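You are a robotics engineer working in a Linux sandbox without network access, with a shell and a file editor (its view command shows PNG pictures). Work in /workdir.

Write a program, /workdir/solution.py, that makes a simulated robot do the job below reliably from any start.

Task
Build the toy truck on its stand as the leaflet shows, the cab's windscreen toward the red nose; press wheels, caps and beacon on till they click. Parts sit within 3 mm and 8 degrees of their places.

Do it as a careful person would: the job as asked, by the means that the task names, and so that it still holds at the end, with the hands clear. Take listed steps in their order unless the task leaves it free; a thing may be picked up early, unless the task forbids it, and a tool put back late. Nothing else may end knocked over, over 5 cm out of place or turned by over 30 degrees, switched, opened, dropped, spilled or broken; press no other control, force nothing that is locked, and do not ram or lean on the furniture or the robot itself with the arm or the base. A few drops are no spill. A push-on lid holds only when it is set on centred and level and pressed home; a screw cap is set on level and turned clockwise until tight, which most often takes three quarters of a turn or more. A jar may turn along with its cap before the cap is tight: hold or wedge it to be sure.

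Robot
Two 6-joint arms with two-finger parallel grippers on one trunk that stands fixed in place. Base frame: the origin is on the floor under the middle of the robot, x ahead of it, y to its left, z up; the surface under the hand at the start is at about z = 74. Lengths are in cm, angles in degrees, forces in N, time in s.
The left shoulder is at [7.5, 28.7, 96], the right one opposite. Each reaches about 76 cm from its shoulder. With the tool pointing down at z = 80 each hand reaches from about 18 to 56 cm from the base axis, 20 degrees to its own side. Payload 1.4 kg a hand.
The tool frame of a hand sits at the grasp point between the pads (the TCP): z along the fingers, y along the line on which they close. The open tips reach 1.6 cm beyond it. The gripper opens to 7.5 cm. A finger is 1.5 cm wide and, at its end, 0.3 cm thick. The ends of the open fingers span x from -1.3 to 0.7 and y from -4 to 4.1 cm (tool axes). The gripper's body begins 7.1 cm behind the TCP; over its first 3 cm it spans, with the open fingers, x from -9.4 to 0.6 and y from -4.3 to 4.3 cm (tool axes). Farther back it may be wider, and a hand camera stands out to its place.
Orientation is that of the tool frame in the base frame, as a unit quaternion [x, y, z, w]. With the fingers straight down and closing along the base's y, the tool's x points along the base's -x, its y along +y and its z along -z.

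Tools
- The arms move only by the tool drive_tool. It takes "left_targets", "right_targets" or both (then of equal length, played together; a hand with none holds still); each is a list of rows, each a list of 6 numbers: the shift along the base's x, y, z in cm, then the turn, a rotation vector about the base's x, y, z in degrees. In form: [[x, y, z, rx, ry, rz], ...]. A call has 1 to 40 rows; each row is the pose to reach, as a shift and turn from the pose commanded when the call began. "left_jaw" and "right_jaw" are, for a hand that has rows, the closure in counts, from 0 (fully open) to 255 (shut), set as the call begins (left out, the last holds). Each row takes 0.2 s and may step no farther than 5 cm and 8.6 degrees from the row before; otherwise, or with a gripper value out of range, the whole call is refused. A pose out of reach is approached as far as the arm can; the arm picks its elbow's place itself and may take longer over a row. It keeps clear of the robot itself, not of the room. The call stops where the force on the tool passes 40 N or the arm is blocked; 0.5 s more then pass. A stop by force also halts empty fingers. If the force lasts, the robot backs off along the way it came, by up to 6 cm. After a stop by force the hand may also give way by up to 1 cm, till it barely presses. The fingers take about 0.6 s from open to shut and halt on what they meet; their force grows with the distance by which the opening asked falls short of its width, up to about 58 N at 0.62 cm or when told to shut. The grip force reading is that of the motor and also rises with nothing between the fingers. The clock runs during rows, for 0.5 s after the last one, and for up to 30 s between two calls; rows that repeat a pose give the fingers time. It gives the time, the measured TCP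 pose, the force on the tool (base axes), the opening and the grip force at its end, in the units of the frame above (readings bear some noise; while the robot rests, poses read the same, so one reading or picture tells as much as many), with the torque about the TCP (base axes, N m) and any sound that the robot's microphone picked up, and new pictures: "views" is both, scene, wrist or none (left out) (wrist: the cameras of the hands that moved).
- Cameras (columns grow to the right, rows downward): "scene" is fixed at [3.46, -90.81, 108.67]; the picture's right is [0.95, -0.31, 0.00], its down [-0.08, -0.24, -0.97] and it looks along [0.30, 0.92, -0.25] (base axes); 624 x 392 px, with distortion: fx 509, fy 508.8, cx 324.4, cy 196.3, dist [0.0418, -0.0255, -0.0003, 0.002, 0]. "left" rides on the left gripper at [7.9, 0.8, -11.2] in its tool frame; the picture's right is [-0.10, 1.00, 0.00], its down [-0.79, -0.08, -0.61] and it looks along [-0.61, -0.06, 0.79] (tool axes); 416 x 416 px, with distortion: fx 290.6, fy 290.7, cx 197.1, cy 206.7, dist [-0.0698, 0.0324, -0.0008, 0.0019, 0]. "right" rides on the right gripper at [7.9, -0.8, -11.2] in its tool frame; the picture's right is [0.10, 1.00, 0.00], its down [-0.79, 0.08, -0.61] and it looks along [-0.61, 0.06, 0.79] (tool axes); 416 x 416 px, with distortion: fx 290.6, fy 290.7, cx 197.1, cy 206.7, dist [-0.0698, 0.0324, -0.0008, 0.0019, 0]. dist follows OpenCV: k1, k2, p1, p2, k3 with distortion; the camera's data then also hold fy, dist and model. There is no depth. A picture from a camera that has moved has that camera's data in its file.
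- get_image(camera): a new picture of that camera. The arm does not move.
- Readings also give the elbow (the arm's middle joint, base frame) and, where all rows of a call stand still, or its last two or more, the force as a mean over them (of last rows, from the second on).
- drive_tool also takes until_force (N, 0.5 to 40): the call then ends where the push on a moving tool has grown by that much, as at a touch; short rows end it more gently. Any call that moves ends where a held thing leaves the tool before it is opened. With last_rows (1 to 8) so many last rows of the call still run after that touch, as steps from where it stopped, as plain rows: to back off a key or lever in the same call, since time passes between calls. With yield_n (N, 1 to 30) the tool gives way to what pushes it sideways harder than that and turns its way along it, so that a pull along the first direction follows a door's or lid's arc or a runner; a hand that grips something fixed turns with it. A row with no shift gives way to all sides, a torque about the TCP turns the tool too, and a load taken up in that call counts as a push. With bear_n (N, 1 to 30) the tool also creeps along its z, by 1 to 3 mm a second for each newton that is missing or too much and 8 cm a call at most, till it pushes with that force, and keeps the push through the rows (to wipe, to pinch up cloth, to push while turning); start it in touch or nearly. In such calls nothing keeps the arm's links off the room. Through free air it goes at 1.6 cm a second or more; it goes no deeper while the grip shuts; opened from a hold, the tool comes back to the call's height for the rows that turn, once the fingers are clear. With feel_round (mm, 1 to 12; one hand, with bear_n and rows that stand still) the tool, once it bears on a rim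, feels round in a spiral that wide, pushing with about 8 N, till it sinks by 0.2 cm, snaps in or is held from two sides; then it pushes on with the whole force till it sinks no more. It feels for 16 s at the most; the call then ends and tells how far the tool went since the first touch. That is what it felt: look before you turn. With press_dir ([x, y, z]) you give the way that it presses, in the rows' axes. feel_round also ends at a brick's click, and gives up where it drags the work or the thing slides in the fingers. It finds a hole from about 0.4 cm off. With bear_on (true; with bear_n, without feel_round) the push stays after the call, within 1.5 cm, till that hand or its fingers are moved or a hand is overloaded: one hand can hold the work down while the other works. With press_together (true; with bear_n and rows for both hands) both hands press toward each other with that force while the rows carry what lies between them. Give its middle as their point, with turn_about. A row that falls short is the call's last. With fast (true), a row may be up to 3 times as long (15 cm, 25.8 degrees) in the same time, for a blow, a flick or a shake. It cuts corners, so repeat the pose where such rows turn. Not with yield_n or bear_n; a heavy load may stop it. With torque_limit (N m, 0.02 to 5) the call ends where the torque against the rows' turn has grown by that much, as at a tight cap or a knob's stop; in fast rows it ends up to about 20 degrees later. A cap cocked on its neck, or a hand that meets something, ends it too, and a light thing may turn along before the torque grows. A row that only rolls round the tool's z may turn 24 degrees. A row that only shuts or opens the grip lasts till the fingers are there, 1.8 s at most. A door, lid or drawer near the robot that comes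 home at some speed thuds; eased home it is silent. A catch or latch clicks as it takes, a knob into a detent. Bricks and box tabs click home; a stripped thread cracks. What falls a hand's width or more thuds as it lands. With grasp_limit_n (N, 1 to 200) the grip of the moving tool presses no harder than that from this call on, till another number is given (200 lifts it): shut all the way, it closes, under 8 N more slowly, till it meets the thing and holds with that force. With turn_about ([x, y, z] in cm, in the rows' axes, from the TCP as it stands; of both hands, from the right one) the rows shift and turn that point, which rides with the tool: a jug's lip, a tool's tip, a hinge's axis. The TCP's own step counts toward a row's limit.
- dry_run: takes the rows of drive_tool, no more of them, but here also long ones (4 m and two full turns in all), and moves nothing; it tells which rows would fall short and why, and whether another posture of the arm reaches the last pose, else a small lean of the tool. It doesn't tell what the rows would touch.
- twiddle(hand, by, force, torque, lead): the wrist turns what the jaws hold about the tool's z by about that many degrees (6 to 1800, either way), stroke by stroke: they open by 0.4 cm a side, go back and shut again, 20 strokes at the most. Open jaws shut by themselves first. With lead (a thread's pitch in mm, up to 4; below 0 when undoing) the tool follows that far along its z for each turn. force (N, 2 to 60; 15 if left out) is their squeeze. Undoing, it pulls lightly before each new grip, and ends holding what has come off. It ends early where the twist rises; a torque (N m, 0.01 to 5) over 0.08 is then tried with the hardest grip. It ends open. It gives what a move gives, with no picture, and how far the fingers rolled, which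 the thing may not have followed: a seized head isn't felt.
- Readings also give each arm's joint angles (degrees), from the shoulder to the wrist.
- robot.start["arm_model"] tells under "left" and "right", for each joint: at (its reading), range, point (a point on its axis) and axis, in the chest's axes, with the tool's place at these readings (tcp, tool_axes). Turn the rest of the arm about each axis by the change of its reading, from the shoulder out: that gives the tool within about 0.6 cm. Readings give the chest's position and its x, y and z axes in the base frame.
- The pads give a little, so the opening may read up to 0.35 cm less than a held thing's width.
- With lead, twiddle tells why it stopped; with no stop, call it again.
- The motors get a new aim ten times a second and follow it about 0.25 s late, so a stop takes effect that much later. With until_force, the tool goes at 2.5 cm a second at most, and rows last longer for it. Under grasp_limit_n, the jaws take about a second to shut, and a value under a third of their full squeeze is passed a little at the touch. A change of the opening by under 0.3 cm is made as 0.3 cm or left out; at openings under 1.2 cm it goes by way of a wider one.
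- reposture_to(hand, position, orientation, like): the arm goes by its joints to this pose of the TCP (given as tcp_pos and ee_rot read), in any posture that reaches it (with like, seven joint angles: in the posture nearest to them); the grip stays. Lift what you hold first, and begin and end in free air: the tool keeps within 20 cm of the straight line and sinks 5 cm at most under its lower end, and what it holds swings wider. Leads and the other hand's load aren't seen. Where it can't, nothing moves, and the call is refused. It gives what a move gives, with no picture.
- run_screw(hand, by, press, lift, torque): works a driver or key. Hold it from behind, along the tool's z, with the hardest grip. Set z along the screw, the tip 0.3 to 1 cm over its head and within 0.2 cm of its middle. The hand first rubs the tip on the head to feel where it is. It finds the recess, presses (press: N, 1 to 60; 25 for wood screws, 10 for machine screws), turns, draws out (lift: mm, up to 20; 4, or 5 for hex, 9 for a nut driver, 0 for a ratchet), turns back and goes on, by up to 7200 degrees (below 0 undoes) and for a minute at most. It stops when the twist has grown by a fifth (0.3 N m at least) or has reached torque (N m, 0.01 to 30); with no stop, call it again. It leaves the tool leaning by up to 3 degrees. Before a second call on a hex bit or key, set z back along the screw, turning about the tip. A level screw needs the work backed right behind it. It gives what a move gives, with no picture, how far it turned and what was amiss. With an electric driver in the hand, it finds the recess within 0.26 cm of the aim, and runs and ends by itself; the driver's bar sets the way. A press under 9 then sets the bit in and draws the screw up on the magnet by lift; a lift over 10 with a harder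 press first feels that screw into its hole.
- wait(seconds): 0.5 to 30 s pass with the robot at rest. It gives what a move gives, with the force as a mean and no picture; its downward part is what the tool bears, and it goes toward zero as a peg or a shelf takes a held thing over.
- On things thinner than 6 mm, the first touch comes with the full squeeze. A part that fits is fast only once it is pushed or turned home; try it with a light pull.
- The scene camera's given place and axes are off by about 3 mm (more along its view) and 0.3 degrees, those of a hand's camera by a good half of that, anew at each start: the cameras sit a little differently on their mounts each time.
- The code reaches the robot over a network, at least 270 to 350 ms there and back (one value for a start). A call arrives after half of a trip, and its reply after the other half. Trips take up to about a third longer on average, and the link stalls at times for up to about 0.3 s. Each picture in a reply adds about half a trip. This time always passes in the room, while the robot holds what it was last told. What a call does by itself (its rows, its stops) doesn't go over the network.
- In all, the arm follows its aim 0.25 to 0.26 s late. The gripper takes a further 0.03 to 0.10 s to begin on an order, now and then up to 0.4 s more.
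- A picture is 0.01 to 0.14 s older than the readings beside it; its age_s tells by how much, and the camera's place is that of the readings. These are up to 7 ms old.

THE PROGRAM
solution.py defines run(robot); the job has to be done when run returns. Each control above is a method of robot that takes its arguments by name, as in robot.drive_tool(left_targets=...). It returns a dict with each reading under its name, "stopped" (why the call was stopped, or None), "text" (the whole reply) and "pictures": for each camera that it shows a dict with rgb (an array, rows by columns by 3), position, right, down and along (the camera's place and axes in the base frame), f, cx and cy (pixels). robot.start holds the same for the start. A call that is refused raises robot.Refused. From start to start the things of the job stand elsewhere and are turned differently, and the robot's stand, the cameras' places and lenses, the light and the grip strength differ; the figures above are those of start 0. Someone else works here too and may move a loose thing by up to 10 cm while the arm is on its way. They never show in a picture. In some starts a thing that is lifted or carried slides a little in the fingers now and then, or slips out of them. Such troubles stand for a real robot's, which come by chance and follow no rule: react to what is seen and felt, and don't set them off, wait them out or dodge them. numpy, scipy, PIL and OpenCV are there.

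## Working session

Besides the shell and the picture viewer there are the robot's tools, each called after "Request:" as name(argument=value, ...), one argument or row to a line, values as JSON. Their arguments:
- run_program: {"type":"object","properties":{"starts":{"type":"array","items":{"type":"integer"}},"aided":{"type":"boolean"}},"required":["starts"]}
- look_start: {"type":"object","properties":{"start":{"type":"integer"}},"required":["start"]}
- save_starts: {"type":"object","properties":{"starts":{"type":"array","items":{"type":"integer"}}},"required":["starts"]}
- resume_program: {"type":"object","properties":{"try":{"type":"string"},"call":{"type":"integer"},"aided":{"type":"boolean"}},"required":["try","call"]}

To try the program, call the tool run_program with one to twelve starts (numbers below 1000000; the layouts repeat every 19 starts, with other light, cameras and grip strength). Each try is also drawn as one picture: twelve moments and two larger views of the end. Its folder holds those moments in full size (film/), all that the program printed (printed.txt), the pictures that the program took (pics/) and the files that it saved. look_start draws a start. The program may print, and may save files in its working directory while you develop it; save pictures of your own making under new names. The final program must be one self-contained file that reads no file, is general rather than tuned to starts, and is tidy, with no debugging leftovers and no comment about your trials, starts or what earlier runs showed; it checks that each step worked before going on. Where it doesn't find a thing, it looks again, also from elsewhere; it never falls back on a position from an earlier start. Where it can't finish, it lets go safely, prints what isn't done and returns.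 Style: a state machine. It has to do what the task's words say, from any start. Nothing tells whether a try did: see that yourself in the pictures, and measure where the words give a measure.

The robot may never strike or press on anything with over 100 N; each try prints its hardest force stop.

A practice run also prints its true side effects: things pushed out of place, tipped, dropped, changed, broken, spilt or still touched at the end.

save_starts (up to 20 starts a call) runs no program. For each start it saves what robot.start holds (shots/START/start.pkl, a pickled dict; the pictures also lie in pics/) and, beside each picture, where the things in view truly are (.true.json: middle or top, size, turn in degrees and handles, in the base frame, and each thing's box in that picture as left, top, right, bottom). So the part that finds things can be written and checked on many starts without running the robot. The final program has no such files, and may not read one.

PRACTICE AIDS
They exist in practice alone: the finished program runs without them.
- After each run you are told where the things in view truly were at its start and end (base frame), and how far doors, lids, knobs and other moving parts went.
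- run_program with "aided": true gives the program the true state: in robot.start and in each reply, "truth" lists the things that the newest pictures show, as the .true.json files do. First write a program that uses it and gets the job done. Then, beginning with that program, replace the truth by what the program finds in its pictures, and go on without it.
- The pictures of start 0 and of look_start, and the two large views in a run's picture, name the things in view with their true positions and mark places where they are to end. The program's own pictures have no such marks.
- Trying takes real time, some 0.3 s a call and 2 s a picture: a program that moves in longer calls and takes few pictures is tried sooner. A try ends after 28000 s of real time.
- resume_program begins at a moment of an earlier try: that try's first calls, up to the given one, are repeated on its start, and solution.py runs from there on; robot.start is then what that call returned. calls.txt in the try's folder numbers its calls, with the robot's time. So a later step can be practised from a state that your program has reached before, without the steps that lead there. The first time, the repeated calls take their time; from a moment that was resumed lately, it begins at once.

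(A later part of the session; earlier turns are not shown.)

View /workdir/v/m_312.png

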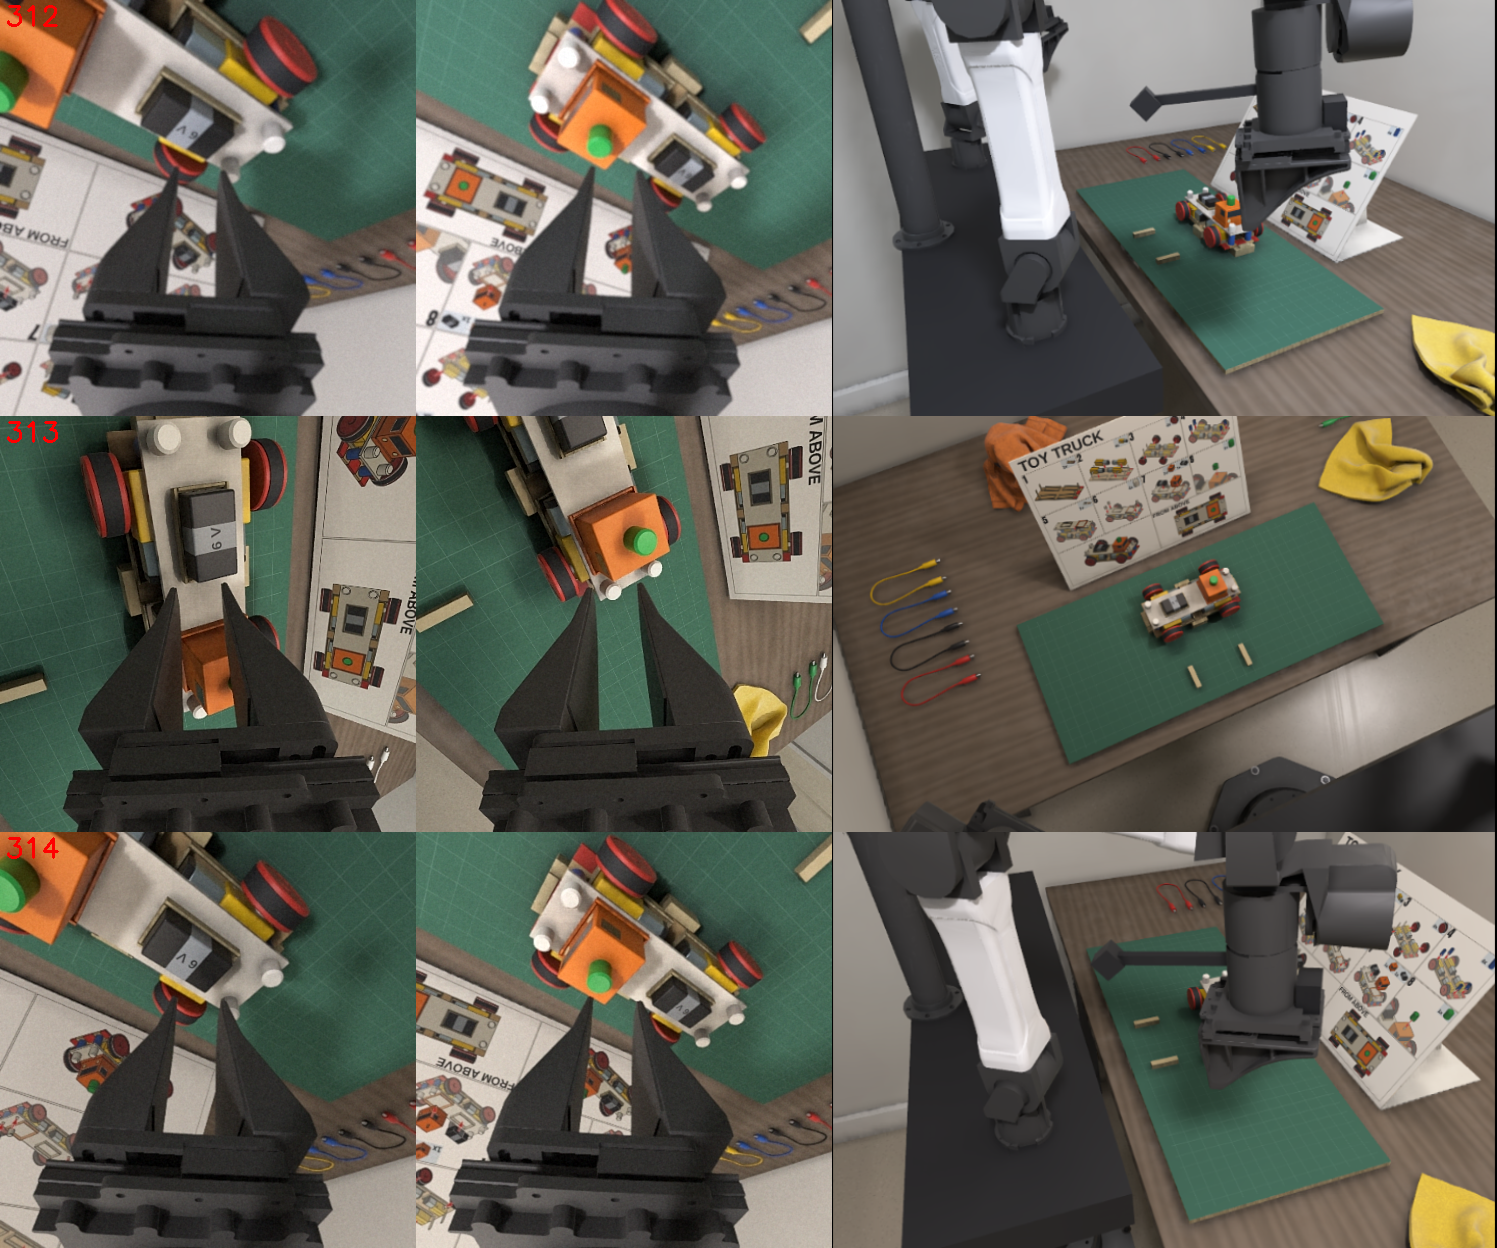

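View /workdir/v/m_315.png

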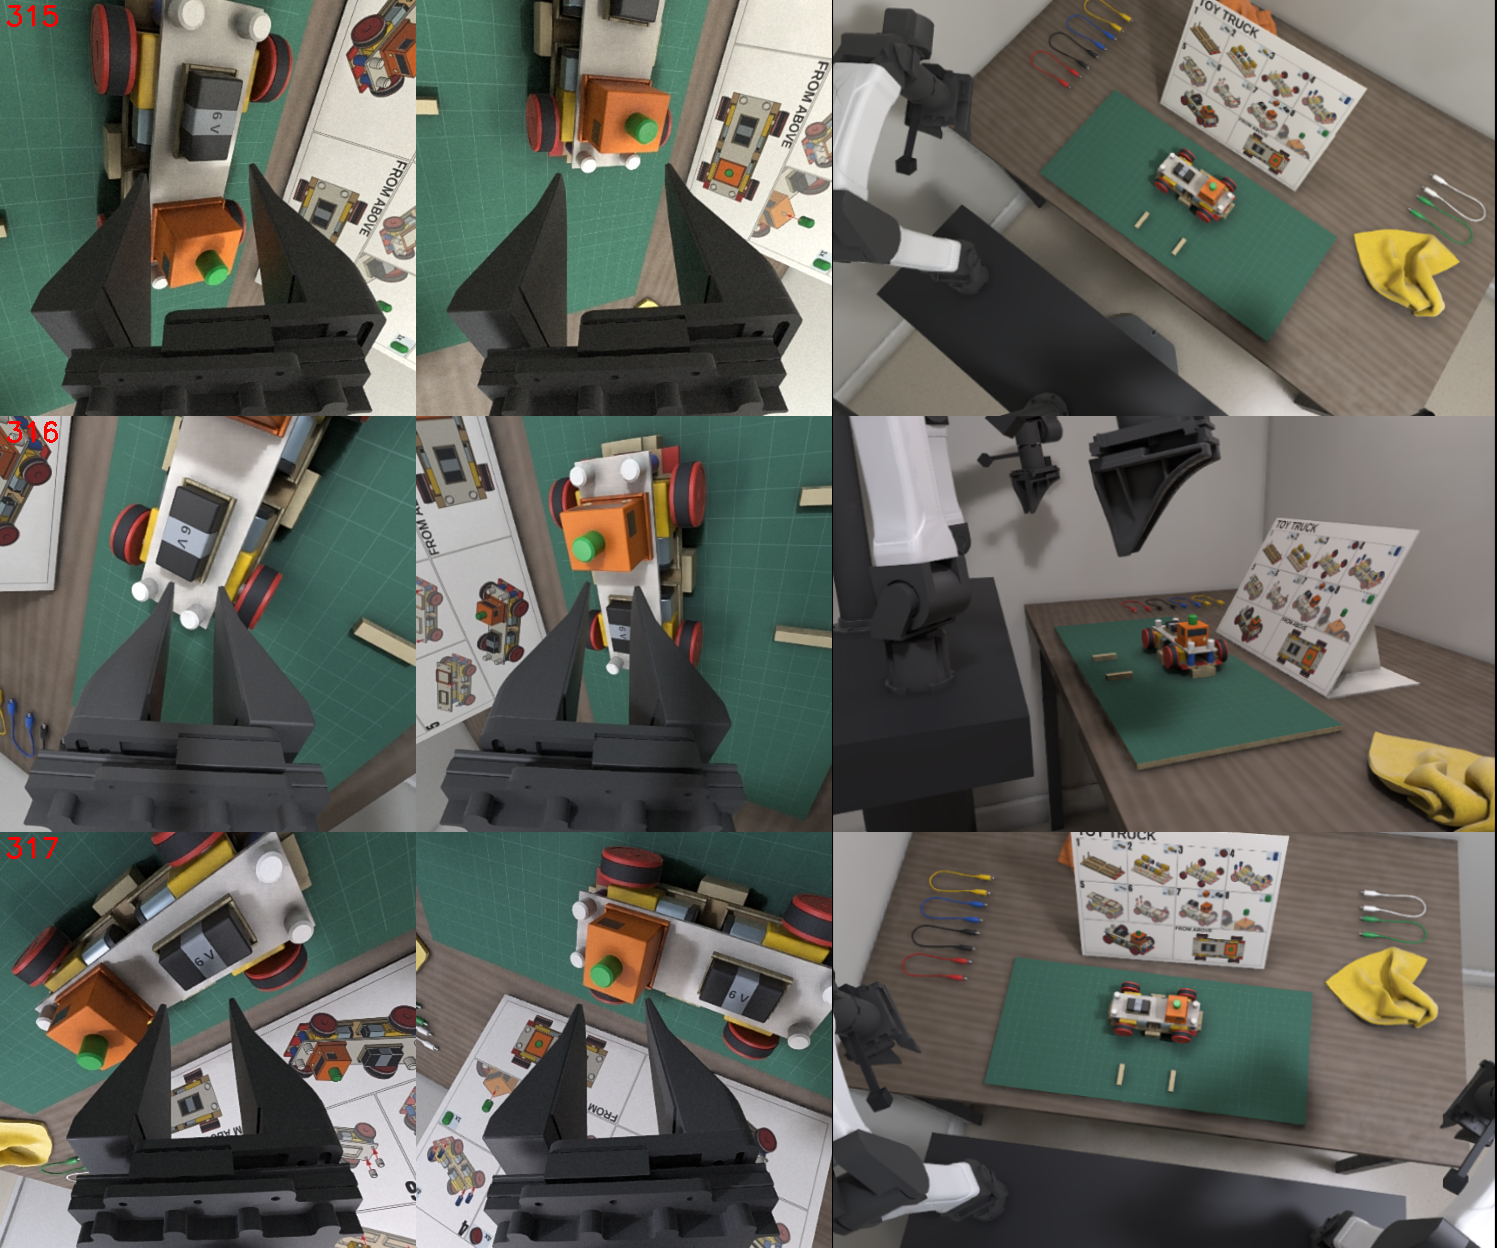

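View /workdir/v/m_318.png

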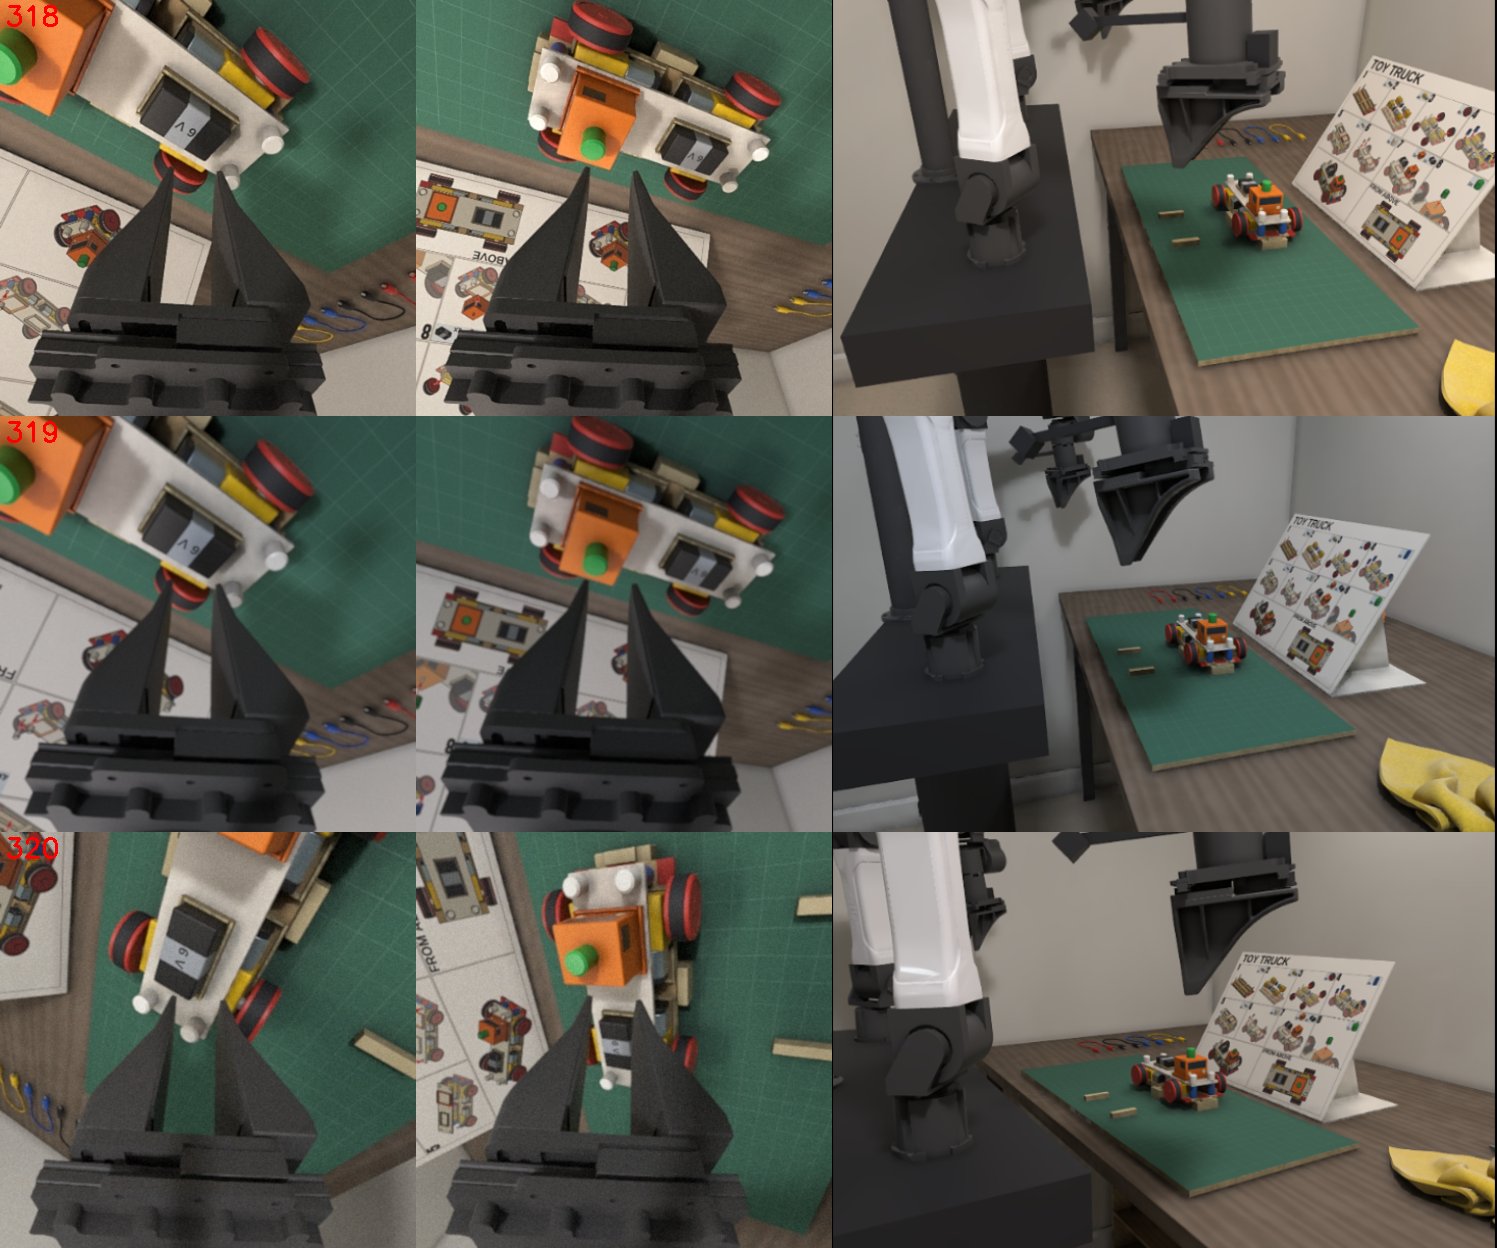

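View /workdir/v/m_321.png

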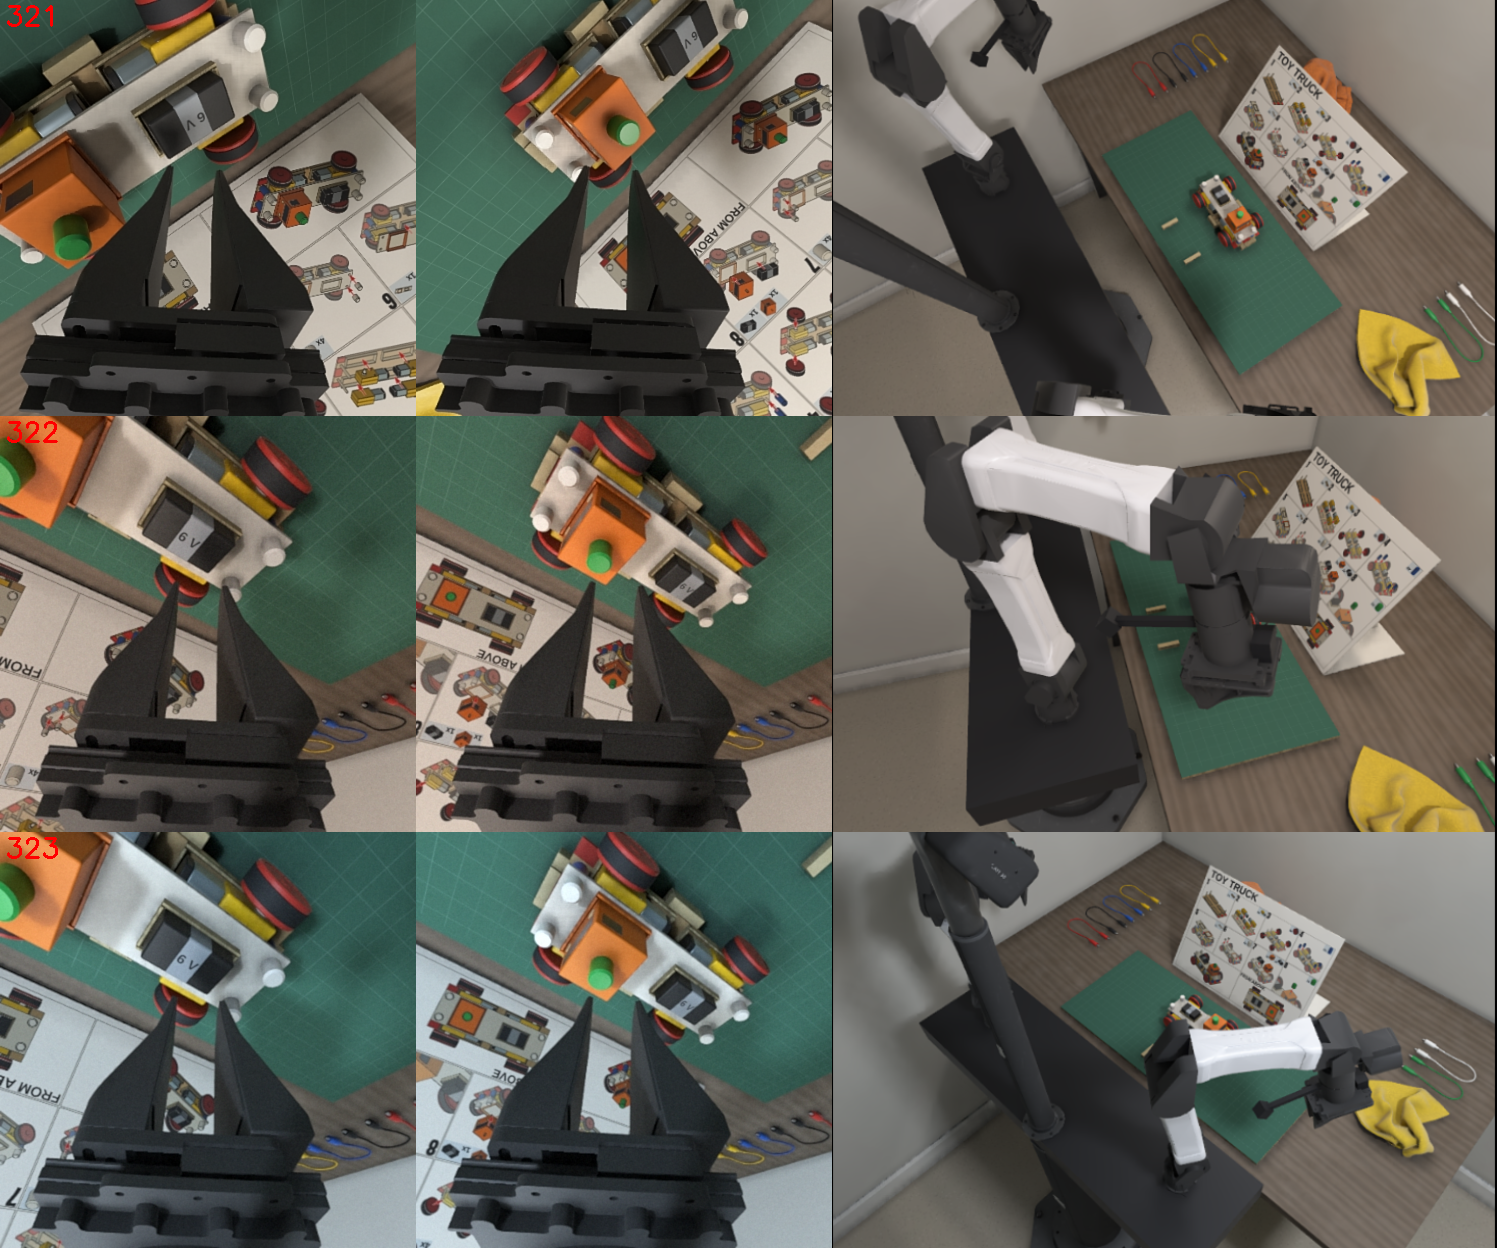

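```bash
cd /workdir && cmp solution.py runs/040_start323/solution.py && cmp solution.py runs/039_start300/solution.py && echo "final file = tested file"; grep -l Setback runs/039_start*/printed.txt runs/040_start*/printed.txt | wc -l; cat runs/039_start*/printed.txt runs/040_start*/printed.txt | sort | uniq -c | sort -rn
```

```text
final file = tested file
14
      3 Setback: the cap did not click.
      3 Setback: the cab may have left its place.
      2 Setback: the wheel does not go in.
      2 Setback: the spacer slipped out of the fingers.
      2 Setback: the left hand cannot reach that far.
      2 Setback: the cap is not to be seen clearly.
      2 Setback: the cab does not sit in its place.
      2 Setback: the beacon did not click.
      1 Setback: the wheel slipped out of the fingers.
      1 Setback: the wheel is not to be seen clearly.
      1 Setback: the wheel did not click.
      1 Setback: the spacer does not sit in its place.
      1 Setback: the spacer does not go in.
      1 Setback: the motor may have left its place.
      1 Setback: the motor is not to be seen clearly.
      1 Setback: the left hand was held up.
      1 Setback: the beacon does not go in.
```

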